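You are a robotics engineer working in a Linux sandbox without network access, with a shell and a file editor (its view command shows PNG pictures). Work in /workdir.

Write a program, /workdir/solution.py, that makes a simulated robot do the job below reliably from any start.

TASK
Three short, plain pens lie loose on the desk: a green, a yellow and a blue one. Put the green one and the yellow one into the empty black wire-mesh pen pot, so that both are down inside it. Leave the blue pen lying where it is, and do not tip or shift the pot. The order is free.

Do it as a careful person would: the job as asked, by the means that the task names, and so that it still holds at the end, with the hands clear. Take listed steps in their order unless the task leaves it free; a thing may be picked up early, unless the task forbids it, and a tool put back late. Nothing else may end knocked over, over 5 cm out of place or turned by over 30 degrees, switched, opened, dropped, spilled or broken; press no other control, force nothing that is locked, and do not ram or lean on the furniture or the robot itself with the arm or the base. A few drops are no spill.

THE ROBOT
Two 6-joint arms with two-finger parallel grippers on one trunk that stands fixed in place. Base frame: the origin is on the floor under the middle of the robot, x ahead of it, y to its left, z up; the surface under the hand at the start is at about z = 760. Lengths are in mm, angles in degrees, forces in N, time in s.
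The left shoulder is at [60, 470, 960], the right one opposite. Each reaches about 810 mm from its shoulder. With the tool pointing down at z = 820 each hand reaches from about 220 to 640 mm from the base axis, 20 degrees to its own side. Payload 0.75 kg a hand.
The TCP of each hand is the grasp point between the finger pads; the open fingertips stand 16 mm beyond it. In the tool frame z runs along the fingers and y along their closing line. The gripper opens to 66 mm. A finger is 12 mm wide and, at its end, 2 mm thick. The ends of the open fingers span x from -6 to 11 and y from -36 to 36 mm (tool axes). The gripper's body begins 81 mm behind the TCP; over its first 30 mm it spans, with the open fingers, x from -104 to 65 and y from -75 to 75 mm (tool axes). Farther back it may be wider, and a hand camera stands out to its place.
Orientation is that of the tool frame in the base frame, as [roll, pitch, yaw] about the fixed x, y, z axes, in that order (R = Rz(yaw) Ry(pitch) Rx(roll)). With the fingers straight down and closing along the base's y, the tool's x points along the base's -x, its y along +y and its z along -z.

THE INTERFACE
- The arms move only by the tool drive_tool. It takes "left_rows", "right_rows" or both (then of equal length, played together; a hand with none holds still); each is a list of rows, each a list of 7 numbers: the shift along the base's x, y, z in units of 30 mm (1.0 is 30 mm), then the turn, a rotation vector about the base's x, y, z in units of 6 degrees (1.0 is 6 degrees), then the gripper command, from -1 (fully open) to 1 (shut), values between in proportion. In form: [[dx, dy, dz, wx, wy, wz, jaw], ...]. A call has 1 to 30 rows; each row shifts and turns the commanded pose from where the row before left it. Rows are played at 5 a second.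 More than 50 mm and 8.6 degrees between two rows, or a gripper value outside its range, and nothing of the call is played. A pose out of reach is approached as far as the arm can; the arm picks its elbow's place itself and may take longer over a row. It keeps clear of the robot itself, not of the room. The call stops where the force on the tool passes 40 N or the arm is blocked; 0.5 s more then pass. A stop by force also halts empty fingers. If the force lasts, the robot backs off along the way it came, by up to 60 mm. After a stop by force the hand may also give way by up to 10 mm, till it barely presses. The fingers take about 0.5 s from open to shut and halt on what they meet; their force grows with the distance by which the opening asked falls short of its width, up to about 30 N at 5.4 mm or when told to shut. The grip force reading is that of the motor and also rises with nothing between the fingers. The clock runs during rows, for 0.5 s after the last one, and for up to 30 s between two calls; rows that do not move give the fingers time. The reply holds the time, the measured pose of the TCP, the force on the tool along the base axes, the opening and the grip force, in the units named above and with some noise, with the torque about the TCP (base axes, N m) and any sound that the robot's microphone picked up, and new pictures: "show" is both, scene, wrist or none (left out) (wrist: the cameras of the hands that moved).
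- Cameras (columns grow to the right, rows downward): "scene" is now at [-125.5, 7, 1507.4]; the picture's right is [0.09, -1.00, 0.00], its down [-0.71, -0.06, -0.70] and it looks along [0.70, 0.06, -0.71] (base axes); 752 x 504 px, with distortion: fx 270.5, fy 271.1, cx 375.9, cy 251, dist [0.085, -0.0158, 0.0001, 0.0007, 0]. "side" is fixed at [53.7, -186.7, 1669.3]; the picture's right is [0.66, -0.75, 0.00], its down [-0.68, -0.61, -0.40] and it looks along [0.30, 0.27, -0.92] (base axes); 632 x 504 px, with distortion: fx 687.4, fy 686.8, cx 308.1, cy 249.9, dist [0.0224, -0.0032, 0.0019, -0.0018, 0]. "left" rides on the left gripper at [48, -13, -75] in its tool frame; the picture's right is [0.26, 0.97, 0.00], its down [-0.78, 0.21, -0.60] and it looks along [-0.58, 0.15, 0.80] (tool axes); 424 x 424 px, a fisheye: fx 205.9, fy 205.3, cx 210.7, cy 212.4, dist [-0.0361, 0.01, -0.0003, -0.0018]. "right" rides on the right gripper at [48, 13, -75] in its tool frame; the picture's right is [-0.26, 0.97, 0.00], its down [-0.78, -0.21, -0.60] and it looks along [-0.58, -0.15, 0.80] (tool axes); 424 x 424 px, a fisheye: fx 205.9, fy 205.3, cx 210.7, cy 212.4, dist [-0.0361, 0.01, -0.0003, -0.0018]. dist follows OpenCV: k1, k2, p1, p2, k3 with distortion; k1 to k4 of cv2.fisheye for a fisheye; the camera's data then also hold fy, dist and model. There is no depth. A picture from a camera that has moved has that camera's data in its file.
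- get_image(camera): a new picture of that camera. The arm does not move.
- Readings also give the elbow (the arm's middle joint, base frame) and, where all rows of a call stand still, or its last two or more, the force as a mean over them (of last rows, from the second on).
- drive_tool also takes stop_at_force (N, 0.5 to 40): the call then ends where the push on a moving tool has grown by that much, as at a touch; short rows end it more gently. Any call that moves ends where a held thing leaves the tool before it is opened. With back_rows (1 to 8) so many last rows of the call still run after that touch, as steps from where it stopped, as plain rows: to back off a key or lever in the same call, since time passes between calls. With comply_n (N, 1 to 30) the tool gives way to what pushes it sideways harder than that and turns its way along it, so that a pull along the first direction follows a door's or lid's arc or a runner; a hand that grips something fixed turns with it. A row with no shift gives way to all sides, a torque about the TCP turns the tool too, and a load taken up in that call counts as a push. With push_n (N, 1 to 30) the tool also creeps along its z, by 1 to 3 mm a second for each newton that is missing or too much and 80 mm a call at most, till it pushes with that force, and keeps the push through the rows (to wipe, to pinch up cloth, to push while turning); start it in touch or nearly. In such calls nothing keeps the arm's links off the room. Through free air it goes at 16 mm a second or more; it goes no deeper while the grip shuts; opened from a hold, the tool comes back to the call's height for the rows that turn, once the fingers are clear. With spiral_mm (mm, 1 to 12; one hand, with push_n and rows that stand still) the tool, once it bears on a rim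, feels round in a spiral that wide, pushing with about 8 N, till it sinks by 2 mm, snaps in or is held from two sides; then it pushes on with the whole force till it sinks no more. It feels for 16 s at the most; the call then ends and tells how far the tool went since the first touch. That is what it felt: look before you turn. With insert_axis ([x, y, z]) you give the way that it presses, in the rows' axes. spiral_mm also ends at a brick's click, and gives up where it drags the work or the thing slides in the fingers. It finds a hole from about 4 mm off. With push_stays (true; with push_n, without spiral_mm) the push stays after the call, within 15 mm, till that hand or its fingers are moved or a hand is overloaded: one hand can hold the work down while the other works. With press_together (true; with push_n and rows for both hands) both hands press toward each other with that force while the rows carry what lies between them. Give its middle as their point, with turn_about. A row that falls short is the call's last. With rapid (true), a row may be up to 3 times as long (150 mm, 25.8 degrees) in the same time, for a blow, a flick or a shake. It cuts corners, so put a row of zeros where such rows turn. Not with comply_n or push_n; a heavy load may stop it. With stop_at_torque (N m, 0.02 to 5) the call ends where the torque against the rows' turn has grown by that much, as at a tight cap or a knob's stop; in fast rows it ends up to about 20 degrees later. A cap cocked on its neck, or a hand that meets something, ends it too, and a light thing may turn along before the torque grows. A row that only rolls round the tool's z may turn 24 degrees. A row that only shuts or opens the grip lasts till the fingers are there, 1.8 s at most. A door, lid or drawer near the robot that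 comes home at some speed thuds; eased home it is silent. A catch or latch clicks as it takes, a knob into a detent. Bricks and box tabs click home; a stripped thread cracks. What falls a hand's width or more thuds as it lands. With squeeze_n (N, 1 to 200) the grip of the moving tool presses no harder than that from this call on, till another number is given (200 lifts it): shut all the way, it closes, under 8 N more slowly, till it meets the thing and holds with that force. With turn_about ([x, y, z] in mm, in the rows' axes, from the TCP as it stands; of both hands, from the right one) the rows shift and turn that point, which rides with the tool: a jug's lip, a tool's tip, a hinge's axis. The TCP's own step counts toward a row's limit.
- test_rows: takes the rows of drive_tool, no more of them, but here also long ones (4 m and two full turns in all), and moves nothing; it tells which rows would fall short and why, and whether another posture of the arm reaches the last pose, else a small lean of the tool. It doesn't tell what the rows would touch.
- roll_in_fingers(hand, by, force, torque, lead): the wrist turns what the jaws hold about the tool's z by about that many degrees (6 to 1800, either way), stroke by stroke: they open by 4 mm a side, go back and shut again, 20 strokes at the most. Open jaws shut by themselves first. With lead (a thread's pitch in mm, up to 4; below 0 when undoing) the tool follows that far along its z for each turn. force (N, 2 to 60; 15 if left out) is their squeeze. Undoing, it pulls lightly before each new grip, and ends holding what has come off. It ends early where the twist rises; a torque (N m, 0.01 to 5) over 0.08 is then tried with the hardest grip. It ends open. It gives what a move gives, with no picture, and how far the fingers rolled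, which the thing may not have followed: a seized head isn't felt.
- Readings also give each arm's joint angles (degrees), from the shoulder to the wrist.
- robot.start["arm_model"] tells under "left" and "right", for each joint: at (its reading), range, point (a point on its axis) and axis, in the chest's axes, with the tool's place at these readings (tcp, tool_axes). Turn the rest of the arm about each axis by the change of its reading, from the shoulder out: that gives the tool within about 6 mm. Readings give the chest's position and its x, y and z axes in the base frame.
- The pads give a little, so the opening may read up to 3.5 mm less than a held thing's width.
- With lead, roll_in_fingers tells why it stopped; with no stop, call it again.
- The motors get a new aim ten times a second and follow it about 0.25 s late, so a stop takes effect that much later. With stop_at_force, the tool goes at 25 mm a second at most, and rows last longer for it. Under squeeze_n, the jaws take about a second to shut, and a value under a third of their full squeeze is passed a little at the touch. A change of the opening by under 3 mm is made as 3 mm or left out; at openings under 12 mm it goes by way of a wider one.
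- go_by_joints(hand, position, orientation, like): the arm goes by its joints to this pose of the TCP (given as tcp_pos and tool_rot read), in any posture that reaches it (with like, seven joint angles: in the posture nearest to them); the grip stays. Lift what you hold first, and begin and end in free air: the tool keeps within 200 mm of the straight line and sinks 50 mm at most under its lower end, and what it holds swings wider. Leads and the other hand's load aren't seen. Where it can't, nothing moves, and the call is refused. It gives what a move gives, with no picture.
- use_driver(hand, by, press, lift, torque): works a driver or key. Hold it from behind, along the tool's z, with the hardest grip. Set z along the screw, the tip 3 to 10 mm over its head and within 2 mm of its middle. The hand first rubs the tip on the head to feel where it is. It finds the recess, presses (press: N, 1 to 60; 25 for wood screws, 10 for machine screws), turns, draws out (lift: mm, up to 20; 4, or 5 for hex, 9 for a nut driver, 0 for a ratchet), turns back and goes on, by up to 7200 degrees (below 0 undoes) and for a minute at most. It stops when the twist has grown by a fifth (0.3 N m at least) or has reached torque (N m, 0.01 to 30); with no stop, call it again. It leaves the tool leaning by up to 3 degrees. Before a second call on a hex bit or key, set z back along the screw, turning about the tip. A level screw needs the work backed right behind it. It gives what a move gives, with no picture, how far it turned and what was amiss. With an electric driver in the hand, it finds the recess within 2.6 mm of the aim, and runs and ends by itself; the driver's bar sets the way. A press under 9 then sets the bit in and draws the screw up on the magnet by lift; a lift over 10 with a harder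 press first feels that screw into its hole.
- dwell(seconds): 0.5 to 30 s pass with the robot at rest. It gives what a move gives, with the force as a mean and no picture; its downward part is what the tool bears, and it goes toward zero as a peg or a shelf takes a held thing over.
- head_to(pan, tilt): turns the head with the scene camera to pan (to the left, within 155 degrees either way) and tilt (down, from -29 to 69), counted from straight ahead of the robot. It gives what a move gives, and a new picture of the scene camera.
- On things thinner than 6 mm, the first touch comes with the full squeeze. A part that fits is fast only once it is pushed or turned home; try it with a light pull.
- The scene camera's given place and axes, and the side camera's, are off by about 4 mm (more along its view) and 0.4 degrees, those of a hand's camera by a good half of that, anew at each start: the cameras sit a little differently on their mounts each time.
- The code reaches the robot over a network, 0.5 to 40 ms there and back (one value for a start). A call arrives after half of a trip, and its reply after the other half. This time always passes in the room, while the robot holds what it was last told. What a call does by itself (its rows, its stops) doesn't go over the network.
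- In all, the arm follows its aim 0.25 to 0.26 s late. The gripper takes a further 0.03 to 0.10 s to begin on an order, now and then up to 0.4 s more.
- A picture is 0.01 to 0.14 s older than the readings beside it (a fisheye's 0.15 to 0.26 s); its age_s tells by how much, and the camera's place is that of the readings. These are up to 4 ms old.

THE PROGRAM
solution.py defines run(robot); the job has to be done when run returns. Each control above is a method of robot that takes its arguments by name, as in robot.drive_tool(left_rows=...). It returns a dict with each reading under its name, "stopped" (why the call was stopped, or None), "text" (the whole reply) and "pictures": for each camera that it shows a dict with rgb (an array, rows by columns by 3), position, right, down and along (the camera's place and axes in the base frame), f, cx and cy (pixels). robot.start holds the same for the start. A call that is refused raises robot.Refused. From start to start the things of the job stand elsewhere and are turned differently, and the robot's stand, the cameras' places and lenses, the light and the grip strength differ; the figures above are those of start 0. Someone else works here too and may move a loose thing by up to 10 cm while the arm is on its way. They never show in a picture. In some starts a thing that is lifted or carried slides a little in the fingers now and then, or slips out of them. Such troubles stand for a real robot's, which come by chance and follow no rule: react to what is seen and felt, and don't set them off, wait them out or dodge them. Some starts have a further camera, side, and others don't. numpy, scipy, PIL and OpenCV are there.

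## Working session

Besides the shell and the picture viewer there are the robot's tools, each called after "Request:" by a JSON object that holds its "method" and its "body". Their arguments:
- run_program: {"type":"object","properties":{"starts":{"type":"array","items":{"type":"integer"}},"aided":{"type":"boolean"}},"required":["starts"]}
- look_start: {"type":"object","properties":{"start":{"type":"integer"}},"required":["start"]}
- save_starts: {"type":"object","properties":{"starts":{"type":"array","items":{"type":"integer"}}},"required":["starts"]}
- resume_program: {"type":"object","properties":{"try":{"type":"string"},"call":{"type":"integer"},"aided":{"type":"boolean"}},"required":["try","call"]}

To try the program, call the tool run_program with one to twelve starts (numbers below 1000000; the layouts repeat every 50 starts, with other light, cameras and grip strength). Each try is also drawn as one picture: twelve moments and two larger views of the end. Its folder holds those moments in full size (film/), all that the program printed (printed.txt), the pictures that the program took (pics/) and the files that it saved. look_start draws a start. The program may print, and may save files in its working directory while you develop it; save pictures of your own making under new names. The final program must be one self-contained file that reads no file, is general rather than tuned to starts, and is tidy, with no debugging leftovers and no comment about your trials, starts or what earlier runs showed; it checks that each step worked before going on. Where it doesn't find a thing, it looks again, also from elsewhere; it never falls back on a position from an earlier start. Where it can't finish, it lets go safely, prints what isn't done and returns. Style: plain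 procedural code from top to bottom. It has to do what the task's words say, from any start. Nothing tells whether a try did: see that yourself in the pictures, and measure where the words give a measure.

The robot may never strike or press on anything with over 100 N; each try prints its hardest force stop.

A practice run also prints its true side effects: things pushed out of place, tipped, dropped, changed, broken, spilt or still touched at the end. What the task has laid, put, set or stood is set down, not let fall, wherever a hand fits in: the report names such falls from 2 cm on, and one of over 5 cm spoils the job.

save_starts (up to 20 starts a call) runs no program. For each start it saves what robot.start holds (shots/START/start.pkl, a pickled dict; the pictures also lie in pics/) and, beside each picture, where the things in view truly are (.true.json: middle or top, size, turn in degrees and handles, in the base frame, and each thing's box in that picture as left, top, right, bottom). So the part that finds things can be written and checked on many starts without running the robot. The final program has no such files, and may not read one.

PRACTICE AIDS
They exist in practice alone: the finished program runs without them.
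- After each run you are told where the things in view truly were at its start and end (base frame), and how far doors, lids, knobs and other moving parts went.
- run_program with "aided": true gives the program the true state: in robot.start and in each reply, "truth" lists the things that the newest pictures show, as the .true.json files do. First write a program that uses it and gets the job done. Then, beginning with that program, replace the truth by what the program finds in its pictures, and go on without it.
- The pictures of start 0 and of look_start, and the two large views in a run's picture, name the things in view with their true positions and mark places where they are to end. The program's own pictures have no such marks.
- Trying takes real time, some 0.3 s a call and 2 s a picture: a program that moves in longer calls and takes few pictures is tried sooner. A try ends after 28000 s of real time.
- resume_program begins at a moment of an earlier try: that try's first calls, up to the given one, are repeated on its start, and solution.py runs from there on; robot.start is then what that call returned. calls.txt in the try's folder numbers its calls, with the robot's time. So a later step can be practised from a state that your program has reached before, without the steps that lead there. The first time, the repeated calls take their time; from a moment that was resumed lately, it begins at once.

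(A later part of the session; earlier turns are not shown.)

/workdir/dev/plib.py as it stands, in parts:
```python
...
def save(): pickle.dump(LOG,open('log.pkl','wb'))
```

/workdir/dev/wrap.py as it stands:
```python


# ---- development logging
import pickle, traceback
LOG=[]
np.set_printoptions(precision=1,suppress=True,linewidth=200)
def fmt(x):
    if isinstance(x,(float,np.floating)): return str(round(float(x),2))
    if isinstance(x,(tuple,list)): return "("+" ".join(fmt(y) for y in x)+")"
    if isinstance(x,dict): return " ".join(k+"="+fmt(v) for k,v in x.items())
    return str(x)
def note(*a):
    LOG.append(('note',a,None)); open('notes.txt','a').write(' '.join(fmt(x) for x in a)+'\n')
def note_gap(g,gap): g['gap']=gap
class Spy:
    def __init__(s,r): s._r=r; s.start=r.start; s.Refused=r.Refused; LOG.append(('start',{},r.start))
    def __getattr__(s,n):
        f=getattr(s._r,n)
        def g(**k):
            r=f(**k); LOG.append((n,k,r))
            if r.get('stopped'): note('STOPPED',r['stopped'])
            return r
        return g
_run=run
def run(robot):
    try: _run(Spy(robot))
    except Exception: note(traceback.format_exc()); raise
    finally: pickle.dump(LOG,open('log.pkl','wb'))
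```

Request:
{"method": "run_program", "body": {"starts": [40,41,42,43,44,45,46,47,48,49]}}

```text
start 40: the program ran to its end; ended at 193 s after 104 calls; force stops 0; side effects: none; picture: runs/037_start40/film.png
truly, at the start (base frame, mm): green mini pen middle [400.0, -170.0, 763.0], turned -70.0 degrees; pen pot middle [328.0, -24.0, 809.0], turned 48.0 degrees; yellow mini pen middle [400.0, 70.0, 763.0], turned -110.0 degrees; blue mini pen middle [400.0, 170.0, 763.0], turned -110.0 degrees; cream note card middle [540.0, 140.0, 761.0], turned -90.0 degrees; paste brush middle [323.0, 350.0, 765.0], turned -90.0 degrees; order pad middle [585.0, -10.0, 764.0], turned -86.0 degrees; paper flower middle [590.0, 235.0, 760.0], turned -80.0 degrees; ink pad lid middle [534.0, 330.0, 775.0], turned to -0.0 degrees (shut 0.0, open 178.0); ink pad middle [534.0, 330.0, 767.0], turned -90.0 degrees; green note card middle [640.0, 140.0, 761.0], turned -90.0 degrees; floral pocket mirror middle [541.0, -195.0, 765.0], turned -130.0 degrees
truly, at the end (base frame, mm): green mini pen middle [328.0, -24.0, 783.0], turned 140.0 degrees; pen pot middle [328.0, -24.0, 809.0], turned 48.0 degrees; yellow mini pen middle [320.0, -28.0, 786.0], turned 12.0 degrees; paste brush middle [323.0, 350.0, 765.0], turned -90.0 degrees; blue mini pen middle [400.0, 170.0, 763.0], turned -110.0 degrees; ink pad lid middle [534.0, 330.0, 775.0], turned to -0.0 degrees (shut 0.0, open 178.0); ink pad middle [534.0, 330.0, 767.0], turned -90.0 degrees; grey floral bag clip lever middle [569.0, -282.0, 781.0], turned to -0.0 degrees (shut 0.0, open 20.0); lemon print bag clip lever middle [577.0, -318.0, 781.0], turned to -0.0 degrees (shut 0.0, open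 20.0); rubber stamp middle [550.0, 440.0, 799.0], turned -90.0 degrees; long marker cap middle [571.0, -418.0, 775.0], turned 83.0 degrees; floral pocket mirror middle [541.0, -195.0, 765.0], turned -130.0 degrees; lilac crystal pen middle [605.0, -402.0, 774.0], turned 85.0 degrees; teal highlighter middle [629.0, -371.0, 776.0], turned 82.0 degrees; floral click pen middle [616.0, -356.0, 774.0], turned 85.0 degrees; paper flower middle [590.0, 235.0, 760.0], turned -80.0 degrees
truly, parts that move: ink pad lid turns from 0 (shut) to 178 (open) degrees: -0 at the start, -0 to -0 on the way, -0 at the end; lemon print bag clip lever turns from 0 (shut) to 20 (open) degrees: -0 at the start, -0 to -0 on the way, -0 at the end; grey floral bag clip lever turns from 0 (shut) to 20 (open) degrees: -0 at the start, -0 to -0 on the way, -0 at the end; correction tape supply reel turns from 0 (shut) to 360 (open) degrees: -0 at the start, -0 to -0 on the way, -0 at the end
Done: the green and the yellow pen are in the pot.

start 41: the program ran to its end; ended at 261 s after 140 calls; force stops 0; side effects: none; picture: runs/037_start41/film.png
truly, at the start (base frame, mm): green mini pen middle [450.0, -120.0, 763.0], turned -70.0 degrees; pen pot middle [385.0, -42.0, 809.0], turned 50.0 degrees; yellow mini pen middle [450.0, 120.0, 763.0], turned -110.0 degrees; blue mini pen middle [450.0, 220.0, 763.0], turned -110.0 degrees; cream note card middle [590.0, 190.0, 761.0], turned -90.0 degrees; paste brush middle [373.0, 400.0, 765.0], turned -90.0 degrees; order pad middle [635.0, 40.0, 764.0], turned -86.0 degrees; ink pad lid middle [584.0, 380.0, 775.0], turned to -0.0 degrees (shut 0.0, open 178.0); paper flower middle [640.0, 285.0, 760.0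], turned -80.0 degrees; ink pad middle [584.0, 380.0, 767.0], turned -90.0 degrees
truly, at the end (base frame, mm): green mini pen middle [378.0, -35.0, 787.0], turned 142.0 degrees; pen pot middle [385.0, -42.0, 809.0], turned 50.0 degrees; yellow mini pen middle [383.0, -42.0, 785.0], turned -110.0 degrees; paste brush middle [373.0, 400.0, 765.0], turned -90.0 degrees; blue mini pen middle [450.0, 220.0, 763.0], turned -110.0 degrees; ink pad lid middle [584.0, 380.0, 775.0], turned to -0.0 degrees (shut 0.0, open 178.0); ink pad middle [584.0, 380.0, 767.0], turned -90.0 degrees; rubber stamp middle [600.0, 490.0, 799.0], turned -90.0 degrees; cream note card middle [590.0, 190.0, 761.0], turned -90.0 degrees; lemon print bag clip lever middle [627.0, -268.0, 781.0], turned to -0.0 degrees (shut 0.0, open 20.0); grey floral bag clip lever middle [620.0, -232.0, 781.0], turned to -0.0 degrees (shut 0.0, open 20.0); paper flower middle [640.0, 285.0, 760.0], turned -80.0 degrees; floral pocket mirror middle [591.0, -145.0, 765.0], turned -130.0 degrees; lilac crystal pen middle [655.0, -352.0, 774.0], turned 85.0 degrees; white pencil middle [675.0, -363.0, 774.0], turned 83.0 degrees; teal highlighter middle [679.0, -320.0, 776.0], turned 82.0 degrees
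truly, parts that move: ink pad lid turns from 0 (shut) to 178 (open) degrees: -0 at the start, -0 to -0 on the way, -0 at the end; lemon print bag clip lever turns from 0 (shut) to 20 (open) degrees: -0 at the start, -0 to -0 on the way, -0 at the end; correction tape supply reel turns from 0 (shut) to 360 (open) degrees: -0 at the start, -0 to -0 on the way, -0 at the end; grey floral bag clip lever turns from 0 (shut) to 20 (open) degrees: -0 at the start, -0 to -0 on the way, -0 at the end; top left drawer cabinet drawer slides from 0 (shut) to 315 (open) mm: 0 at the start, 0 to 0 on the way, 0 at the end
Done: the green and the yellow pen are in the pot.

start 42: the program ran to its end; ended at 238 s after 125 calls; force stops 0; side effects: none; picture: runs/037_start42/film.png
truly, at the start (base frame, mm): green mini pen middle [400.0, -120.0, 763.0], turned -70.0 degrees; pen pot middle [408.0, -44.0, 809.0], turned 80.0 degrees; yellow mini pen middle [400.0, 120.0, 763.0], turned -110.0 degrees; blue mini pen middle [400.0, 220.0, 763.0], turned -110.0 degrees; cream note card middle [540.0, 190.0, 761.0], turned -90.0 degrees; floral pocket mirror middle [541.0, -145.0, 765.0], turned -130.0 degrees
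truly, at the end (base frame, mm): green mini pen middle [409.0, -51.0, 785.0], turned 169.0 degrees; pen pot middle [405.0, -43.0, 809.0], turned 77.0 degrees; yellow mini pen middle [399.0, -47.0, 785.0], turned 2.0 degrees; paste brush middle [323.0, 400.0, 765.0], turned -90.0 degrees; blue mini pen middle [400.0, 220.0, 763.0], turned -110.0 degrees; ink pad lid middle [534.0, 380.0, 775.0], turned to -0.0 degrees (shut 0.0, open 178.0); ink pad middle [534.0, 380.0, 767.0], turned -90.0 degrees; long marker cap middle [571.0, -368.0, 775.0], turned 83.0 degrees; lemon print bag clip lever middle [577.0, -268.0, 781.0], turned to -0.0 degrees (shut 0.0, open 20.0); grey floral bag clip lever middle [570.0, -232.0, 781.0], turned to -0.0 degrees (shut 0.0, open 20.0); lemon print bag clip middle [580.0, -267.0, 775.0], turned -69.0 degrees; grey floral bag clip middle [572.0, -230.0, 775.0], turned -55.0 degrees; cream note card middle [540.0, 190.0, 761.0], turned -90.0 degrees; rubber stamp middle [550.0, 490.0, 799.0], turned -90.0 degrees; paper flower middle [590.0, 285.0, 760.0], turned -80.0 degrees; lilac crystal pen middle [605.0, -352.0, 774.0], turned 85.0 degrees
truly, parts that move: ink pad lid turns from 0 (shut) to 178 (open) degrees: -0 at the start, -0 to -0 on the way, -0 at the end; lemon print bag clip lever turns from 0 (shut) to 20 (open) degrees: -0 at the start, -0 to -0 on the way, -0 at the end; grey floral bag clip lever turns from 0 (shut) to 20 (open) degrees: -0 at the start, -0 to -0 on the way, -0 at the end; correction tape supply reel turns from 0 (shut) to 360 (open) degrees: -0 at the start, -0 to -0 on the way, -0 at the end
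Looking again: the left hand stays 15 mm from its place.
Done: the green and the yellow pen are in the pot.

start 43: the program ran to its end; ended at 196 s after 106 calls; force stops 0; side effects: none; picture: runs/037_start43/film.png
truly, at the start (base frame, mm): green mini pen middle [450.0, -120.0, 763.0], turned -70.0 degrees; pen pot middle [383.0, -19.0, 809.0], turned 19.0 degrees; yellow mini pen middle [450.0, 120.0, 763.0], turned -110.0 degrees; floral pocket mirror middle [591.0, -145.0, 765.0], turned -130.0 degrees; blue mini pen middle [450.0, 220.0, 763.0], turned -110.0 degrees; lemon print bag clip lever middle [627.0, -268.0, 781.0], turned to -0.0 degrees (shut 0.0, open 20.0); order pad middle [635.0, 40.0, 764.0], turned -86.0 degrees; paste brush middle [373.0, 400.0, 765.0], turned -90.0 degrees
truly, at the end (base frame, mm): green mini pen middle [383.0, -20.0, 783.0], turned 158.0 degrees; pen pot middle [383.0, -19.0, 809.0], turned 19.0 degrees; yellow mini pen middle [377.0, -24.0, 787.0], turned 46.0 degrees; paste brush middle [373.0, 400.0, 765.0], turned -90.0 degrees; blue mini pen middle [450.0, 220.0, 763.0], turned -110.0 degrees; ink pad lid middle [584.0, 380.0, 775.0], turned to -0.0 degrees (shut 0.0, open 178.0); ink pad middle [584.0, 380.0, 767.0], turned -90.0 degrees; lemon print bag clip lever middle [627.0, -268.0, 781.0], turned to -0.0 degrees (shut 0.0, open 20.0); grey floral bag clip lever middle [620.0, -232.0, 781.0], turned to -0.0 degrees (shut 0.0, open 20.0); cream note card middle [590.0, 190.0, 761.0], turned -90.0 degrees; rubber stamp middle [600.0, 490.0, 799.0], turned -90.0 degrees; floral pocket mirror middle [591.0, -145.0, 765.0], turned -130.0 degrees; lilac crystal pen middle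 [655.0, -352.0, 774.0], turned 85.0 degrees; paper flower middle [640.0, 285.0, 760.0], turned -80.0 degrees; white pencil middle [675.0, -363.0, 774.0], turned 83.0 degrees; teal highlighter middle [679.0, -320.0, 776.0], turned 82.0 degrees
truly, parts that move: lemon print bag clip lever turns from 0 (shut) to 20 (open) degrees: -0 at the start, -0 to -0 on the way, -0 at the end; ink pad lid turns from 0 (shut) to 178 (open) degrees: -0 at the start, -0 to -0 on the way, -0 at the end; correction tape supply reel turns from 0 (shut) to 360 (open) degrees: -0 at the start, -0 to -0 on the way, -0 at the end; grey floral bag clip lever turns from 0 (shut) to 20 (open) degrees: -0 at the start, -0 to -0 on the way, -0 at the end; correction tape takeup reel turns from 0 (shut) to 360 (open) degrees: -0 at the start, -0 to -0 on the way, -0 at the end; top left drawer cabinet drawer slides from 0 (shut) to 315 (open) mm: 0 at the start, 0 to 0 on the way, 0 at the end
Done: the green and the yellow pen are in the pot.

start 44: the program ran to its end; ended at 198 s after 105 calls; force stops 0; side effects: none; picture: runs/037_start44/film.png
truly, at the start (base frame, mm): green mini pen middle [400.0, -70.0, 763.0], turned -70.0 degrees; pen pot middle [373.0, 16.0, 809.0], turned 25.0 degrees; yellow mini pen middle [400.0, 170.0, 763.0], turned -110.0 degrees; blue mini pen middle [400.0, 270.0, 763.0], turned -110.0 degrees; cream note card middle [540.0, 240.0, 761.0], turned -90.0 degrees; floral pocket mirror middle [541.0, -95.0, 765.0], turned -130.0 degrees; order pad middle [585.0, 90.0, 764.0], turned -86.0 degrees; paste brush middle [323.0, 450.0, 765.0], turned -90.0 degrees; lemon print bag clip lever middle [577.0, -218.0, 781.0],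 turned to -0.0 degrees (shut 0.0, open 20.0); paper flower middle [590.0, 335.0, 760.0], turned -80.0 degrees; green note card middle [640.0, 240.0, 761.0], turned -90.0 degrees; pink flower magnet middle [638.0, -152.0, 783.0], turned -90.0 degrees
truly, at the end (base frame, mm): green mini pen middle [372.0, 16.0, 784.0], turned -136.0 degrees; pen pot middle [373.0, 16.0, 809.0], turned 25.0 degrees; yellow mini pen middle [366.0, 11.0, 787.0], turned 56.0 degrees; blue mini pen middle [400.0, 270.0, 763.0], turned -110.0 degrees; paste brush middle [323.0, 450.0, 765.0], turned -90.0 degrees; long marker cap middle [571.0, -318.0, 775.0], turned 83.0 degrees; ink pad lid middle [534.0, 430.0, 775.0], turned to -0.0 degrees (shut 0.0, open 178.0); ink pad middle [534.0, 430.0, 767.0], turned -90.0 degrees; cream note card middle [540.0, 240.0, 761.0], turned -90.0 degrees; lemon print bag clip lever middle [577.0, -218.0, 781.0], turned to -0.0 degrees (shut 0.0, open 20.0); grey floral bag clip lever middle [570.0, -182.0, 781.0], turned to -0.0 degrees (shut 0.0, open 20.0); lilac crystal pen middle [605.0, -302.0, 774.0], turned 85.0 degrees; paper flower middle [590.0, 335.0, 760.0], turned -80.0 degrees; white pencil middle [625.0, -313.0, 774.0], turned 83.0 degrees; teal highlighter middle [629.0, -271.0, 776.0], turned 82.0 degrees; floral click pen middle [616.0, -256.0, 774.0], turned 85.0 degrees
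truly, parts that move: lemon print bag clip lever turns from 0 (shut) to 20 (open) degrees: -0 at the start, -0 to -0 on the way, -0 at the end; ink pad lid turns from 0 (shut) to 178 (open) degrees: -0 at the start, -0 to -0 on the way, -0 at the end; grey floral bag clip lever turns from 0 (shut) to 20 (open) degrees: -0 at the start, -0 to -0 on the way, -0 at the end; correction tape supply reel turns from 0 (shut) to 360 (open) degrees: -0 at the start, -0 to -0 on the way, -0 at the end
Done: the green and the yellow pen are in the pot.

start 45: the program ran to its end; ended at 199 s after 104 calls; force stops 0; side effects: none; picture: runs/037_start45/film.png
truly, at the start (base frame, mm): green mini pen middle [400.0, -170.0, 763.0], turned -70.0 degrees; pen pot middle [338.0, -81.0, 809.0], turned -106.0 degrees; yellow mini pen middle [400.0, 70.0, 763.0], turned -110.0 degrees; blue mini pen middle [400.0, 170.0, 763.0], turned -110.0 degrees; floral pocket mirror middle [541.0, -195.0, 765.0], turned -130.0 degrees; grey floral bag clip lever middle [569.0, -282.0, 781.0], turned to -0.0 degrees (shut 0.0, open 20.0); grey floral bag clip middle [571.0, -280.0, 775.0], turned -55.0 degrees; lemon print bag clip lever middle [577.0, -318.0, 781.0], turned to -0.0 degrees (shut 0.0, open 20.0); lemon print bag clip middle [580.0, -317.0, 775.0], turned -69.0 degrees; pink flower magnet middle [638.0, -252.0, 783.0], turned -90.0 degrees; yellow flower magnet middle [636.0, -276.0, 783.0], turned -90.0 degrees; cream note card middle [540.0, 140.0, 761.0], turned -90.0 degrees; order pad middle [585.0, -10.0, 764.0], turned -86.0 degrees; mint sticky note pad middle [654.0, -267.0, 774.0], turned -85.0 degrees; long marker cap middle [571.0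, -418.0, 775.0], turned 83.0 degrees; floral click pen middle [616.0, -356.0, 774.0], turned 85.0 degrees
truly, at the end (base frame, mm): green mini pen middle [339.0, -82.0, 785.0], turned 137.0 degrees; pen pot middle [338.0, -81.0, 809.0], turned -106.0 degrees; yellow mini pen middle [331.0, -85.0, 786.0], turned 30.0 degrees; paste brush middle [323.0, 350.0, 765.0], turned -90.0 degrees; blue mini pen middle [400.0, 170.0, 763.0], turned -110.0 degrees; ink pad lid middle [534.0, 330.0, 775.0], turned to -0.0 degrees (shut 0.0, open 178.0); ink pad middle [534.0, 330.0, 767.0], turned -90.0 degrees; grey floral bag clip lever middle [569.0, -282.0, 781.0], turned to -0.0 degrees (shut 0.0, open 20.0); lemon print bag clip lever middle [577.0, -318.0, 781.0], turned to -0.0 degrees (shut 0.0, open 20.0); grey floral bag clip middle [571.0, -280.0, 775.0], turned -55.0 degrees; rubber stamp middle [550.0, 440.0, 799.0], turned -90.0 degrees; lemon print bag clip middle [580.0, -317.0, 775.0], turned -69.0 degrees; long marker cap middle [571.0, -418.0, 775.0], turned 83.0 degrees; floral pocket mirror middle [541.0, -195.0, 765.0], turned -130.0 degrees; lilac crystal pen middle [605.0, -402.0, 774.0], turned 85.0 degrees; teal highlighter middle [629.0, -371.0, 776.0], turned 82.0 degrees
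truly, parts that move: grey floral bag clip lever turns from 0 (shut) to 20 (open) degrees: -0 at the start, -0 to -0 on the way, -0 at the end; lemon print bag clip lever turns from 0 (shut) to 20 (open) degrees: -0 at the start, -0 to -0 on the way, -0 at the end; ink pad lid turns from 0 (shut) to 178 (open) degrees: -0 at the start, -0 to -0 on the way, -0 at the end
Done: the green and the yellow pen are in the pot.

start 46: the program ran to its end; ended at 199 s after 106 calls; force stops 0; side effects: none; picture: runs/037_start46/film.png
truly, at the start (base frame, mm): green mini pen middle [400.0, -120.0, 763.0], turned -70.0 degrees; pen pot middle [336.0, 14.0, 809.0], turned -107.0 degrees; yellow mini pen middle [400.0, 120.0, 763.0], turned -110.0 degrees; blue mini pen middle [400.0, 220.0, 763.0], turned -110.0 degrees; floral pocket mirror middle [541.0, -145.0, 765.0], turned -130.0 degrees; cream note card middle [540.0, 190.0, 761.0], turned -90.0 degrees; grey floral bag clip lever middle [570.0, -232.0, 781.0], turned to -0.0 degrees (shut 0.0, open 20.0); grey floral bag clip middle [572.0, -230.0, 775.0], turned -55.0 degrees; paste brush middle [323.0, 400.0, 765.0], turned -90.0 degrees; lemon print bag clip lever middle [577.0, -268.0, 781.0], turned to -0.0 degrees (shut 0.0, open 20.0); lemon print bag clip middle [580.0, -267.0, 775.0], turned -69.0 degrees; order pad middle [585.0, 40.0, 764.0], turned -86.0 degrees; pink flower magnet middle [638.0, -202.0, 783.0], turned -90.0 degrees; yellow flower magnet middle [636.0, -226.0, 783.0], turned -90.0 degrees; paper flower middle [590.0, 285.0, 760.0], turned -80.0 degrees; ink pad lid middle [534.0, 380.0, 775.0], turned to -0.0 degrees (shut 0.0, open 178.0)
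truly, at the end (base frame, mm): green mini pen middle [336.0, 14.0, 783.0], turned 146.0 degrees; pen pot middle [336.0, 14.0, 809.0], turned -107.0 degrees; yellow mini pen middle [330.0, 11.0, 786.0], turned 31.0 degrees; paste brush middle [323.0, 400.0, 765.0], turned -90.0 degrees; blue mini pen middle [400.0, 220.0, 763.0], turned -110.0 degrees; ink pad lid middle [534.0, 380.0, 775.0], turned to -0.0 degrees (shut 0.0, open 178.0); ink pad middle [534.0, 380.0, 767.0], turned -90.0 degrees; long marker cap middle [571.0, -368.0, 775.0], turned 83.0 degrees; lemon print bag clip lever middle [577.0, -268.0, 781.0], turned to -0.0 degrees (shut 0.0, open 20.0); grey floral bag clip lever middle [570.0, -232.0, 781.0], turned to -0.0 degrees (shut 0.0, open 20.0); lemon print bag clip middle [580.0, -267.0, 775.0], turned -69.0 degrees; grey floral bag clip middle [572.0, -230.0, 775.0], turned -55.0 degrees; rubber stamp middle [550.0, 490.0, 799.0], turned -90.0 degrees; cream note card middle [540.0, 190.0, 761.0], turned -90.0 degrees; lilac crystal pen middle [605.0, -352.0, 774.0], turned 85.0 degrees; paper flower middle [590.0, 285.0, 760.0], turned -80.0 degrees
truly, parts that move: grey floral bag clip lever turns from 0 (shut) to 20 (open) degrees: -0 at the start, -0 to -0 on the way, -0 at the end; lemon print bag clip lever turns from 0 (shut) to 20 (open) degrees: -0 at the start, -0 to -0 on the way, -0 at the end; ink pad lid turns from 0 (shut) to 178 (open) degrees: -0 at the start, -0 to -0 on the way, -0 at the end
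Done: the green and the yellow pen are in the pot.

start 47: the program ran to its end; ended at 260 s after 136 calls; force stops 0; side effects: none; picture: runs/037_start47/film.png
truly, at the start (base frame, mm): green mini pen middle [450.0, -170.0, 763.0], turned -70.0 degrees; pen pot middle [391.0, -66.0, 809.0], turned -1.0 degrees; yellow mini pen middle [450.0, 70.0, 763.0], turned -110.0 degrees; blue mini pen middle [450.0, 170.0, 763.0], turned -110.0 degrees; floral pocket mirror middle [591.0, -195.0, 765.0], turned -130.0 degrees; lemon print bag clip lever middle [627.0, -318.0, 781.0], turned to -0.0 degrees (shut 0.0, open 20.0); paste brush middle [373.0, 350.0, 765.0], turned -90.0 degrees; long marker cap middle [621.0, -418.0, 775.0], turned 83.0 degrees; floral click pen middle [666.0, -356.0, 774.0], turned 85.0 degrees; teal highlighter middle [679.0, -370.0, 776.0], turned 82.0 degrees; mint sticky note pad middle [704.0, -267.0, 774.0], turned -85.0 degrees; order pad middle [635.0, -10.0, 764.0], turned -86.0 degrees; correction tape supply reel middle [691.0, -334.0, 775.0], turned to -0.0 degrees (shut 0.0, open 360.0); cream note card middle [590.0, 140.0, 761.0], turned -90.0 degrees; lilac crystal pen middle [655.0, -402.0, 774.0], turned 85.0 degrees; flower charm middle [718.0, -273.0, 785.0], turned -90.0 degrees
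truly, at the end (base frame, mm): green mini pen middle [396.0, -69.0, 790.0], turned -141.0 degrees; pen pot middle [391.0, -66.0, 809.0], turned -1.0 degrees; yellow mini pen middle [391.0, -66.0, 783.0], turned 39.0 degrees; paste brush middle [373.0, 350.0, 765.0], turned -90.0 degrees; blue mini pen middle [450.0, 170.0, 763.0], turned -110.0 degrees; ink pad lid middle [584.0, 330.0, 775.0], turned to -0.0 degrees (shut 0.0, open 178.0); ink pad middle [584.0, 330.0, 767.0], turned -90.0 degrees; rubber stamp middle [600.0, 440.0, 799.0], turned -90.0 degrees; grey floral bag clip lever middle [620.0, -282.0, 781.0], turned to -0.0 degrees (shut 0.0, open 20.0); lemon print bag clip lever middle [627.0, -318.0, 781.0], turned to -0.0 degrees (shut 0.0, open 20.0); floral pocket mirror middle [591.0, -195.0, 765.0], turned -130.0 degrees; cream note card middle [590.0, 140.0, 761.0], turned -90.0 degrees; paper flower middle [640.0, 235.0, 760.0], turned -80.0 degrees; lilac crystal pen middle [655.0, -402.0, 774.0], turned 85.0 degrees; teal highlighter middle [679.0, -370.0, 776.0], turned 82.0 degrees; floral click pen middle [666.0, -356.0, 774.0], turned 85.0 degrees
truly, parts that move: lemon print bag clip lever turns from 0 (shut) to 20 (open) degrees: -0 at the start, -0 to -0 on the way, -0 at the end; correction tape supply reel turns from 0 (shut) to 360 (open) degrees: -0 at the start, -0 to -0 on the way, -0 at the end; ink pad lid turns from 0 (shut) to 178 (open) degrees: -0 at the start, -0 to -0 on the way, -0 at the end; grey floral bag clip lever turns from 0 (shut) to 20 (open) degrees: -0 at the start, -0 to -0 on the way, -0 at the end; top left drawer cabinet drawer slides from 0 (shut) to 315 (open) mm: 0 at the start, 0 to 0 on the way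, 0 at the end
Done: the green and the yellow pen are in the pot.

start 48: the program ran to its end; ended at 201 s after 106 calls; force stops 0; side effects: none; picture: runs/037_start48/film.png
truly, at the start (base frame, mm): green mini pen middle [400.0, -120.0, 763.0], turned -70.0 degrees; pen pot middle [418.0, -3.0, 809.0], turned -40.0 degrees; yellow mini pen middle [400.0, 120.0, 763.0], turned -110.0 degrees; floral pocket mirror middle [541.0, -145.0, 765.0], turned -130.0 degrees; grey floral bag clip lever middle [570.0, -232.0, 781.0], turned to -0.0 degrees (shut 0.0, open 20.0); grey floral bag clip middle [572.0, -230.0, 775.0], turned -55.0 degrees; blue mini pen middle [400.0, 220.0, 763.0], turned -110.0 degrees; lemon print bag clip lever middle [577.0, -268.0, 781.0], turned to -0.0 degrees (shut 0.0, open 20.0); lemon print bag clip middle [580.0, -267.0, 775.0], turned -69.0 degrees; pink flower magnet middle [638.0, -202.0, 783.0], turned -90.0 degrees; order pad middle [585.0, 40.0, 764.0], turned -86.0 degrees; yellow flower magnet middle [636.0, -226.0, 783.0], turned -90.0 degrees; mint sticky note pad middle [654.0, -217.0, 774.0], turned -85.0 degrees; long marker cap middle [571.0, -368.0, 775.0], turned 83.0 degrees; floral click pen middle [616.0, -306.0, 774.0], turned 85.0 degrees; flower charm middle [668.0, -223.0, 785.0], turned -90.0 degrees
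truly, at the end (base frame, mm): green mini pen middle [419.0, -6.0, 784.0], turned 136.0 degrees; pen pot middle [418.0, -3.0, 809.0], turned -40.0 degrees; yellow mini pen middle [410.0, -8.0, 786.0], turned 47.0 degrees; paste brush middle [323.0, 400.0, 765.0], turned -90.0 degrees; blue mini pen middle [400.0, 220.0, 763.0], turned -110.0 degrees; ink pad lid middle [534.0, 380.0, 775.0], turned to -0.0 degrees (shut 0.0, open 178.0); ink pad middle [534.0, 380.0, 767.0], turned -90.0 degrees; long marker cap middle [571.0, -368.0, 775.0], turned 83.0 degrees; lemon print bag clip lever middle [577.0, -268.0, 781.0], turned to -0.0 degrees (shut 0.0, open 20.0); grey floral bag clip lever middle [570.0, -232.0, 781.0], turned to -0.0 degrees (shut 0.0, open 20.0); lemon print bag clip middle [580.0, -267.0, 775.0], turned -69.0 degrees; grey floral bag clip middle [572.0, -230.0, 775.0], turned -55.0 degrees; rubber stamp middle [550.0, 490.0, 799.0], turned -90.0 degrees; cream note card middle [540.0, 190.0, 761.0], turned -90.0 degrees; lilac crystal pen middle [605.0, -352.0, 774.0], turned 85.0 degrees; paper flower middle [590.0, 285.0, 760.0], turned -80.0 degrees
truly, parts that move: grey floral bag clip lever turns from 0 (shut) to 20 (open) degrees: -0 at the start, -0 to -0 on the way, -0 at the end; lemon print bag clip lever turns from 0 (shut) to 20 (open) degrees: -0 at the start, -0 to -0 on the way, -0 at the end; ink pad lid turns from 0 (shut) to 178 (open) degrees: -0 at the start, -0 to -0 on the way, -0 at the end
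Done: the green and the yellow pen are in the pot.

start 49: the program ran to its end; ended at 198 s after 107 calls; force stops 0; side effects: none; picture: runs/037_start49/film.png
truly, at the start (base frame, mm): green mini pen middle [400.0, -120.0, 763.0], turned -70.0 degrees; pen pot middle [378.0, -14.0, 809.0], turned 152.0 degrees; yellow mini pen middle [400.0, 120.0, 763.0], turned -110.0 degrees; blue mini pen middle [400.0, 220.0, 763.0], turned -110.0 degrees; cream note card middle [540.0, 190.0, 761.0], turned -90.0 degrees; floral pocket mirror middle [541.0, -145.0, 765.0], turned -130.0 degrees; paste brush middle [323.0, 400.0, 765.0], turned -90.0 degrees; grey floral bag clip lever middle [570.0, -232.0, 781.0], turned to -0.0 degrees (shut 0.0, open 20.0); grey floral bag clip middle [572.0, -230.0, 775.0], turned -55.0 degrees; lemon print bag clip lever middle [577.0, -268.0, 781.0], turned to -0.0 degrees (shut 0.0, open 20.0); lemon print bag clip middle [580.0, -267.0, 775.0], turned -69.0 degrees; order pad middle [585.0, 40.0, 764.0], turned -86.0 degrees; ink pad lid middle [534.0, 380.0, 775.0], turned to -0.0 degrees (shut 0.0, open 178.0); paper flower middle [590.0, 285.0, 760.0], turned -80.0 degrees; ink pad middle [534.0, 380.0, 767.0], turned -90.0 degrees; pink flower magnet middle [638.0, -202.0, 783.0], turned -90.0 degrees
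truly, at the end (base frame, mm): green mini pen middle [378.0, -15.0, 783.0], turned 151.0 degrees; pen pot middle [378.0, -14.0, 809.0], turned 152.0 degrees; yellow mini pen middle [371.0, -20.0, 786.0], turned 23.0 degrees; paste brush middle [323.0, 400.0, 765.0], turned -90.0 degrees; blue mini pen middle [400.0, 220.0, 763.0], turned -110.0 degrees; ink pad lid middle [534.0, 380.0, 775.0], turned to -0.0 degrees (shut 0.0, open 178.0); ink pad middle [534.0, 380.0, 767.0], turned -90.0 degrees; long marker cap middle [571.0, -368.0, 775.0], turned 83.0 degrees; lemon print bag clip lever middle [577.0, -268.0, 781.0], turned to -0.0 degrees (shut 0.0, open 20.0); grey floral bag clip lever middle [570.0, -232.0, 781.0], turned to -0.0 degrees (shut 0.0, open 20.0); lemon print bag clip middle [580.0, -267.0, 775.0], turned -69.0 degrees; grey floral bag clip middle [572.0, -230.0, 775.0], turned -55.0 degrees; rubber stamp middle [550.0, 490.0, 799.0], turned -90.0 degrees; cream note card middle [540.0, 190.0, 761.0], turned -90.0 degrees; lilac crystal pen middle [605.0, -352.0, 774.0], turned 85.0 degrees; paper flower middle [590.0, 285.0, 760.0], turned -80.0 degrees
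truly, parts that move: grey floral bag clip lever turns from 0 (shut) to 20 (open) degrees: -0 at the start, -0 to -0 on the way, -0 at the end; lemon print bag clip lever turns from 0 (shut) to 20 (open) degrees: -0 at the start, -0 to -0 on the way, -0 at the end; ink pad lid turns from 0 (shut) to 178 (open) degrees: -0 at the start, -0 to -0 on the way, -0 at the end
Done: the green and the yellow pen are in the pot.
```

```bash
cd /workdir && cp solution.py dev/solution_30runs.py && cat runs/037_start42/calls.txt | sed -n 55,130p | tr '\n' ';' && echo && ls runs/037_start42/pics | grep png | tr '\n' ' ' && cat dev/build.sh dev/clean.sh && ls dev dev/parts
```

```text
55 103.6 s drive_tool;56 105.4 s drive_tool;57 107.3 s drive_tool;58 110.9 s drive_tool;59 111.9 s head_to;60 117.3 s drive_tool;61 117.4 s get_image;62 122.5 s drive_tool;63 122.5 s get_image;64 126.6 s drive_tool;65 133.2 s drive_tool;66 134.7 s drive_tool;67 134.8 s get_image;68 138.1 s drive_tool;69 138.2 s get_image;70 140.5 s drive_tool;71 140.6 s get_image;72 143.0 s drive_tool;73 143.0 s get_image;74 144.4 s drive_tool;75 145.5 s drive_tool;76 146.7 s drive_tool;77 147.8 s drive_tool;78 149.0 s drive_tool;79 150.2 s drive_tool;80 150.9 s drive_tool;81 152.4 s drive_tool;82 153.8 s drive_tool;83 155.2 s drive_tool;84 156.7 s drive_tool;85 158.2 s drive_tool;86 160.0 s drive_tool;87 162.3 s drive_tool;88 168.9 s drive_tool;89 170.2 s drive_tool;90 170.3 s get_image;91 172.8 s drive_tool;92 172.8 s get_image;93 175.2 s drive_tool;94 175.3 s get_image;95 177.5 s drive_tool;96 177.6 s get_image;97 180.5 s drive_tool;98 181.9 s drive_tool;99 183.2 s drive_tool;100 184.4 s drive_tool;101 185.7 s drive_tool;102 187.5 s drive_tool;103 189.4 s drive_tool;104 193.6 s drive_tool;105 194.6 s head_to;106 198.8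 s drive_tool;107 198.9 s get_image;108 203.0 s drive_tool;109 206.9 s drive_tool;110 207.0 s get_image;111 208.9 s drive_tool;112 209.0 s get_image;113 211.4 s drive_tool;114 211.4 s get_image;115 214.1 s drive_tool;116 214.1 s get_image;117 217.3 s drive_tool;118 218.7 s drive_tool;119 220.4 s drive_tool;120 222.4 s drive_tool;121 226.6 s drive_tool;122 227.6 s head_to;123 232.6 s drive_tool;124 232.7 s get_image;125 237.7 s drive_tool;
000_left.png 000_right.png 000_scene.png 000_side.png 004_left.png 006_left.png 012_right.png 014_right.png 021_scene.png 023_right.png 026_right.png 031_right.png 033_right.png 036_right.png 038_right.png 061_right.png 063_right.png 066_right.png 068_right.png 076_scene.png 078_left.png 081_left.png 086_left.png 088_left.png 091_left.png 093_left.png 113_left.png 115_left.png 117_left.png 119_left.png 130_scene.png 132_right.png 136_left.png 138_left.png 140_left.png 142_left.png 149_scene.png 151_left.png cd /workdir; cat dev/parts/*.py dev/wrap.py > solution.py; python3 -m py_compile solution.py
cd /workdir; cat dev/parts/*.py | grep -v "^ *note(\|^ *note_gap(" > solution.py; python3 -m py_compile solution.py; python3 -m pyflakes solution.py 2>/dev/null; grep -c "" solution.py; awk 'length>120{print FILENAME": "FNR": "length}' solution.py; grep -n "note" solution.py
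dev:
a1.py
a2.py
a3.py
a4.py
a5.py
build.sh
clean.sh
ed.py
geo.py
in2.pkl
kin.py
last_035.png
load.py
mc.pkl
mc2.pkl
mkset.py
p1.py
p2.py
p3.py
parts
parts_v1
parts_v2
parts_v3
parts_v4
parts_v5
plib.py
probe
rend.py
set.pkl
set2.pkl
set3.pkl
sheet.py
show.sh
sol_032.py
solution_30runs.py
summ.py
t1.py
t2.py
t_band.py
t_band2.py
t_band3.py
t_band4.py
t_band5.py
t_calls.py
t_fall.py
t_fing.py
t_fing2.py
t_fit.py
t_fit2.py
t_fit3.py
t_gap.py
t_grip.py
t_grip2.py
t_in2.py
t_in3.py
t_in4.py
t_ins.py
t_last.py
t_lead.py
t_lead2.py
t_m3.py
t_mask.py
t_mc.py
t_mc2.py
t_mc3.py
t_mc4.py
t_mc5.py
t_mount.py
t_mount2.py
t_moved.py
t_opt.py
t_opt2.py
t_opt3.py
t_ov.py
t_pen.py
t_pot.py
t_reach.py
t_rim.py
t_scene.py
t_seq.py
t_short.py
t_slip.py
t_slip2.py
t_slip3.py
t_sw.py
t_sw2.py
t_taper.py
t_tip.py
t_txt.py
t_view.py
t_when.py
wrap.py

dev/parts:
10_const.py
20_cam.py
25_pen.py
30_pot.py
40_shape.py
50_move.py
55_look.py
60_plan.py
70_task.py
```

View /workdir/runs/037_start42/film.png

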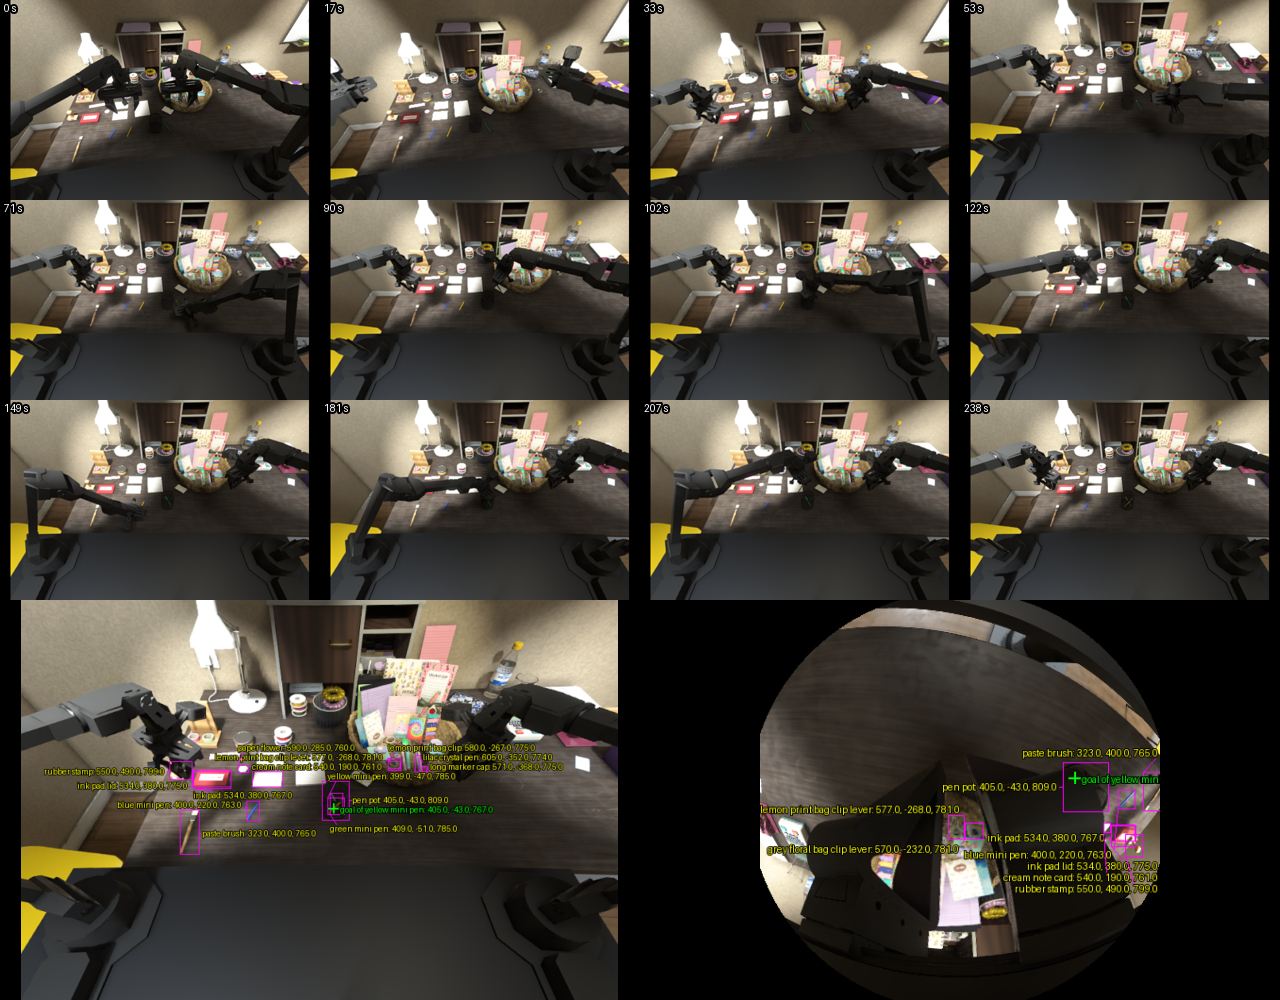

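```bash
cd /workdir && python3 - <<'EOF'
from PIL import Image, ImageDraw
d='runs/037_start42/pics/'
names=['068_right','113_left','115_left','117_left','119_left','132_right','136_left','138_left','140_left','142_left']
sheet=Image.new('RGB',(380*5,380*2))
for i,n in enumerate(names):
    im=Image.open(d+n+'.png').convert('RGB').crop((72,20,352,300)).resize((380,380),Image.LANCZOS).point(lambda v:min(255,int(255*(v/255)**0.65)))
    ImageDraw.Draw(im).text((4,4),n,fill=(255,255,0))
    sheet.paste(im,(380*(i%5),380*(i//5)))
sheet.save('dev/s42.png')
EOF
cat dev/wrap.py; cat dev/summ.py; grep -n "note" dev/parts/*.py
```

```text
# ---- development logging
import pickle, traceback
LOG=[]
np.set_printoptions(precision=1,suppress=True,linewidth=200)
def fmt(x):
    if isinstance(x,(float,np.floating)): return str(round(float(x),2))
    if isinstance(x,(tuple,list)): return "("+" ".join(fmt(y) for y in x)+")"
    if isinstance(x,dict): return " ".join(k+"="+fmt(v) for k,v in x.items())
    return str(x)
def note(*a):
    LOG.append(('note',a,None)); open('notes.txt','a').write(' '.join(fmt(x) for x in a)+'\n')
def note_gap(g,gap): g['gap']=gap
class Spy:
    def __init__(s,r): s._r=r; s.start=r.start; s.Refused=r.Refused; LOG.append(('start',{},r.start))
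    def __getattr__(s,n):
        f=getattr(s._r,n)
        def g(**k):
            r=f(**k); LOG.append((n,k,r))
            if r.get('stopped'): note('STOPPED',r['stopped'])
            return r
        return g
_run=run
def run(robot):
    try: _run(Spy(robot))
    except Exception: note(traceback.format_exc()); raise
    finally: pickle.dump(LOG,open('log.pkl','wb'))
import sys,glob,pickle,numpy as np,re
for run in sorted(sum([glob.glob(f'/workdir/runs/{a}*') for a in sys.argv[1:]],[]),key=lambda r:(r.split('/')[-1][:3],int(r.split('start')[-1]))):
    try: L=pickle.load(open(run+'/log.pkl','rb'))
    except Exception as e: print(run,e); continue
    T0={};T={};ev=[]
    for n,k,r in L:
        if n=='note':
            if k[0]=='TROUBLE': ev.append('T:'+re.sub(r'stopped in row (\d+) \(\w+ hand\):',r'r\1',k[1])[:60].replace('the ',''))
            if k[0]=='release': ev.append('rel%d/%d'%(k[1]['tilt'],k[1]['fall']))
            if k[0]=='shut': ev.append('w%.1f'%k[3])
            if 'Traceback' in str(k[0]): ev.append('CRASH')
            continue
        for t in r.get('truth') or []:
            T[t['name']]=t; T0.setdefault(t['name'],t)
    out=[]
    if 'pen pot' in T:
        pot=np.array(T['pen pot']['centre'])
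        out.append('pot(%d,%d) d%.1f'%(*T0['pen pot']['centre'][:2],np.linalg.norm(pot-T0['pen pot']['centre'])))
        for c in('green','yellow'):
            p=np.array(T[c+' mini pen']['centre']); out.append(c[0]+('IN' if np.linalg.norm((p-pot)[:2])<34 and p[2]<815 else '--OUT--'))
        out.append('blue d%.0f'%np.linalg.norm(np.array(T['blue mini pen']['centre'])-T0['blue mini pen']['centre']))
    print(run.split('/')[-1],*out,'|',' '.join(ev))
dev/parts/10_const.py:9:Lengths are in mm, angles in degrees, places in the base frame unless noted.
dev/parts/25_pen.py:72:    note('   pen', colour, score, None if ends is None else (ends[0], apart(*ends), heading_of(ends[1] - ends[0])))
dev/parts/25_pen.py:87:    note('   inside', colour, [int(np.sum((tint > t) & (apart(hoop, rim) < POT_RADIUS - 4.0))) for t in (0.06, 0.09, 0.12, 0.16, 0.2)])
dev/parts/50_move.py:82:        note('   grip', opening_of(arm), arm["reading"][arm["hand"] + "_gripper_force"])
dev/parts/50_move.py:98:        note('   touch', tool_pose(arm)[0], arm['reading'][arm['hand'] + '_wrist_force'])
dev/parts/50_move.py:101:            note('   eased', tool_pose(arm)[0], arm['reading'][arm['hand'] + '_wrist_force'])
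dev/parts/55_look.py:60:    note('mount', arm['hand'], mount, score)
dev/parts/55_look.py:69:    note('   pot', rim, np.degrees(axis[:2]), score)
dev/parts/55_look.py:89:    note('   tip', strength, slants[gone.argmax()])
dev/parts/60_plan.py:62:    note_gap(grasp, gap)
dev/parts/60_plan.py:146:    note('take', colour, best[0], best[1] and best[1]['hand'], best[2] and {k: v for k, v in best[2].items() if k != 'ends'})
dev/parts/60_plan.py:155:                note('sweep', colour, cost, arm['hand'], {k: v for k, v in grasp.items() if k != 'ends'})
dev/parts/70_task.py:85:    note('again', {k: v for k, v in grasp.items() if k != 'ends'})
dev/parts/70_task.py:89:        note('pick', height, tool_pose(arm)[0] - grasp_pose(arm, grasp, height)[0])
dev/parts/70_task.py:97:        note('swept', tool_pose(arm)[0] - grasp_pose(arm, grasp)[0] - sweep_of(grasp), arm['reading'][arm['hand'] + '_wrist_force'])
dev/parts/70_task.py:103:        note('shut', tool_pose(arm)[0] - grasp_pose(arm, grasp)[0], grasp['inset'], opening_of(arm), arm['reading'][arm['hand'] + '_wrist_force'])
dev/parts/70_task.py:117:    note('release', plan)
dev/parts/70_task.py:124:        note('put', height, seen)
dev/parts/70_task.py:130:            note('   offset', offset, cost)
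dev/parts/70_task.py:134:    note('down', tool_pose(arm)[0] - rim - offset, *search_pot(look(robot, arm), around(rim, 20.0), 0.5)[::2])
dev/parts/70_task.py:181:            note('ROUND', attempt)
dev/parts/70_task.py:198:            note('TROUBLE', str(trouble))
```

View /workdir/dev/s42.png

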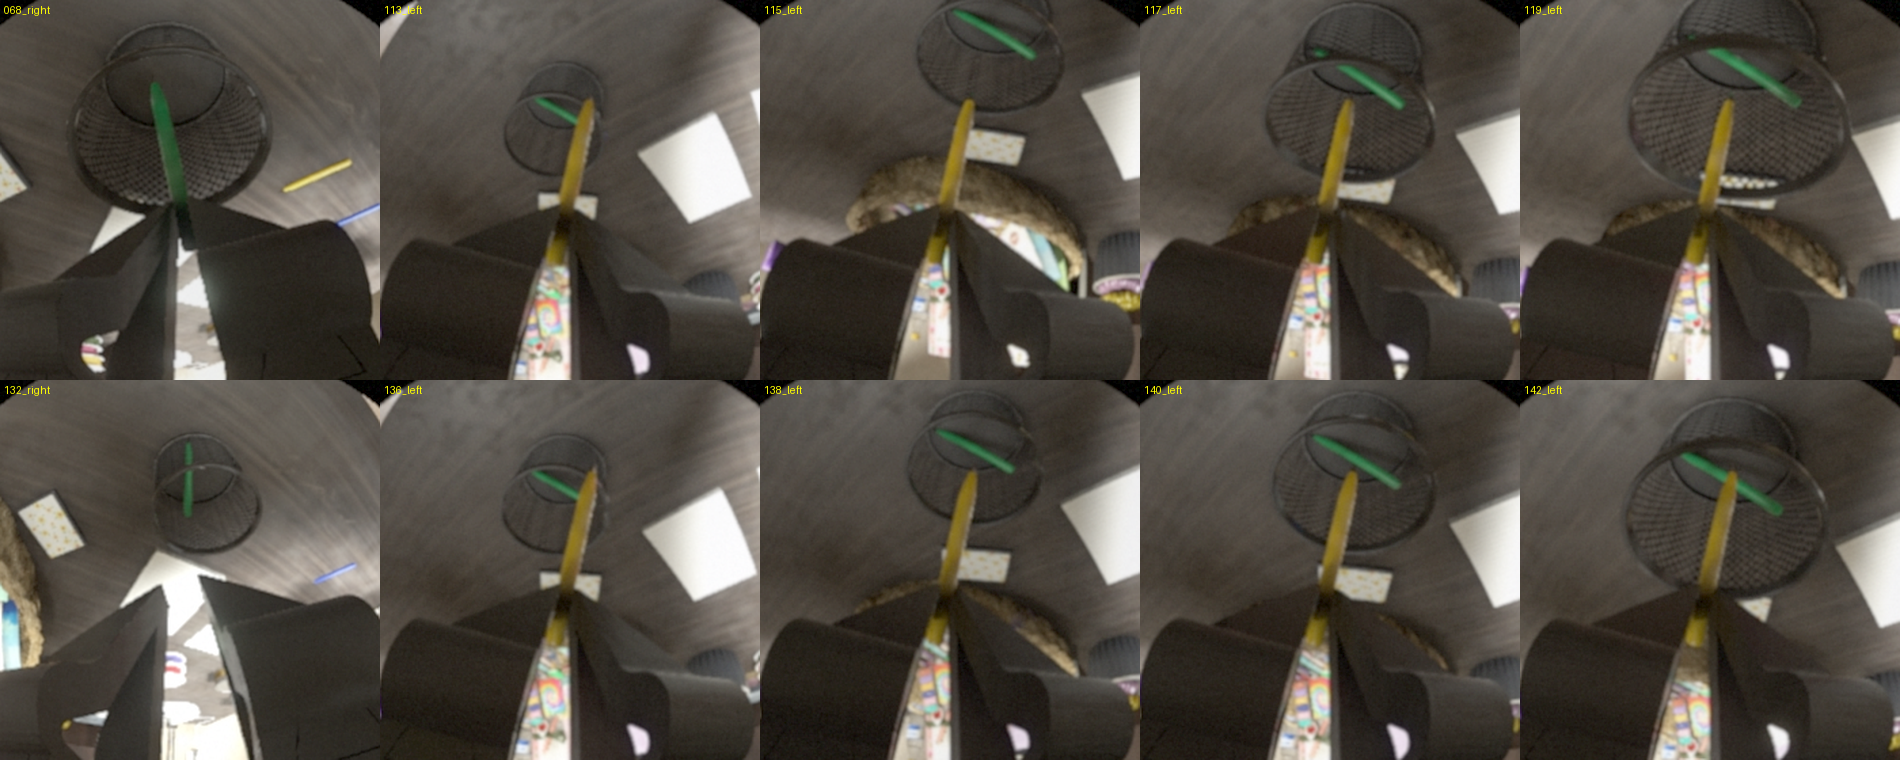

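```bash
cd /workdir && sh dev/build.sh && echo built
```

```text
built
```

Request:
{"method": "run_program", "body": {"starts": [42], "aided": true}}

```text
start 42: the program ran to its end; ended at 194 s after 107 calls; force stops 0; side effects: none; picture: runs/038_start42/film.png
truly, at the start (base frame, mm): green mini pen middle [400.0, -120.0, 763.0], turned -70.0 degrees; pen pot middle [408.0, -44.0, 809.0], turned 80.0 degrees; yellow mini pen middle [400.0, 120.0, 763.0], turned -110.0 degrees; blue mini pen middle [400.0, 220.0, 763.0], turned -110.0 degrees; cream note card middle [540.0, 190.0, 761.0], turned -90.0 degrees; floral pocket mirror middle [541.0, -145.0, 765.0], turned -130.0 degrees
truly, at the end (base frame, mm): green mini pen middle [412.0, -51.0, 785.0], turned -4.0 degrees; pen pot middle [408.0, -44.0, 809.0], turned 80.0 degrees; yellow mini pen middle [402.0, -48.0, 785.0], turned 21.0 degrees; paste brush middle [323.0, 400.0, 765.0], turned -90.0 degrees; blue mini pen middle [400.0, 220.0, 763.0], turned -110.0 degrees; ink pad lid middle [534.0, 380.0, 775.0], turned to -0.0 degrees (shut 0.0, open 178.0); ink pad middle [534.0, 380.0, 767.0], turned -90.0 degrees; long marker cap middle [571.0, -368.0, 775.0], turned 83.0 degrees; lemon print bag clip lever middle [577.0, -268.0, 781.0], turned to -0.0 degrees (shut 0.0, open 20.0); grey floral bag clip lever middle [570.0, -232.0, 781.0], turned to -0.0 degrees (shut 0.0, open 20.0); lemon print bag clip middle [580.0, -267.0, 775.0], turned -69.0 degrees; grey floral bag clip middle [572.0, -230.0, 775.0], turned -55.0 degrees; cream note card middle [540.0, 190.0, 761.0], turned -90.0 degrees; rubber stamp middle [550.0, 490.0, 799.0], turned -90.0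 degrees; lilac crystal pen middle [605.0, -352.0, 774.0], turned 85.0 degrees; paper flower middle [590.0, 285.0, 760.0], turned -80.0 degrees
truly, parts that move: ink pad lid turns from 0 (shut) to 178 (open) degrees: -0 at the start, -0 to -0 on the way, -0 at the end; lemon print bag clip lever turns from 0 (shut) to 20 (open) degrees: -0 at the start, -0 to -0 on the way, -0 at the end; grey floral bag clip lever turns from 0 (shut) to 20 (open) degrees: -0 at the start, -0 to -0 on the way, -0 at the end; correction tape supply reel turns from 0 (shut) to 360 (open) degrees: -0 at the start, -0 to -0 on the way, -0 at the end
Done: the green and the yellow pen are in the pot.
```

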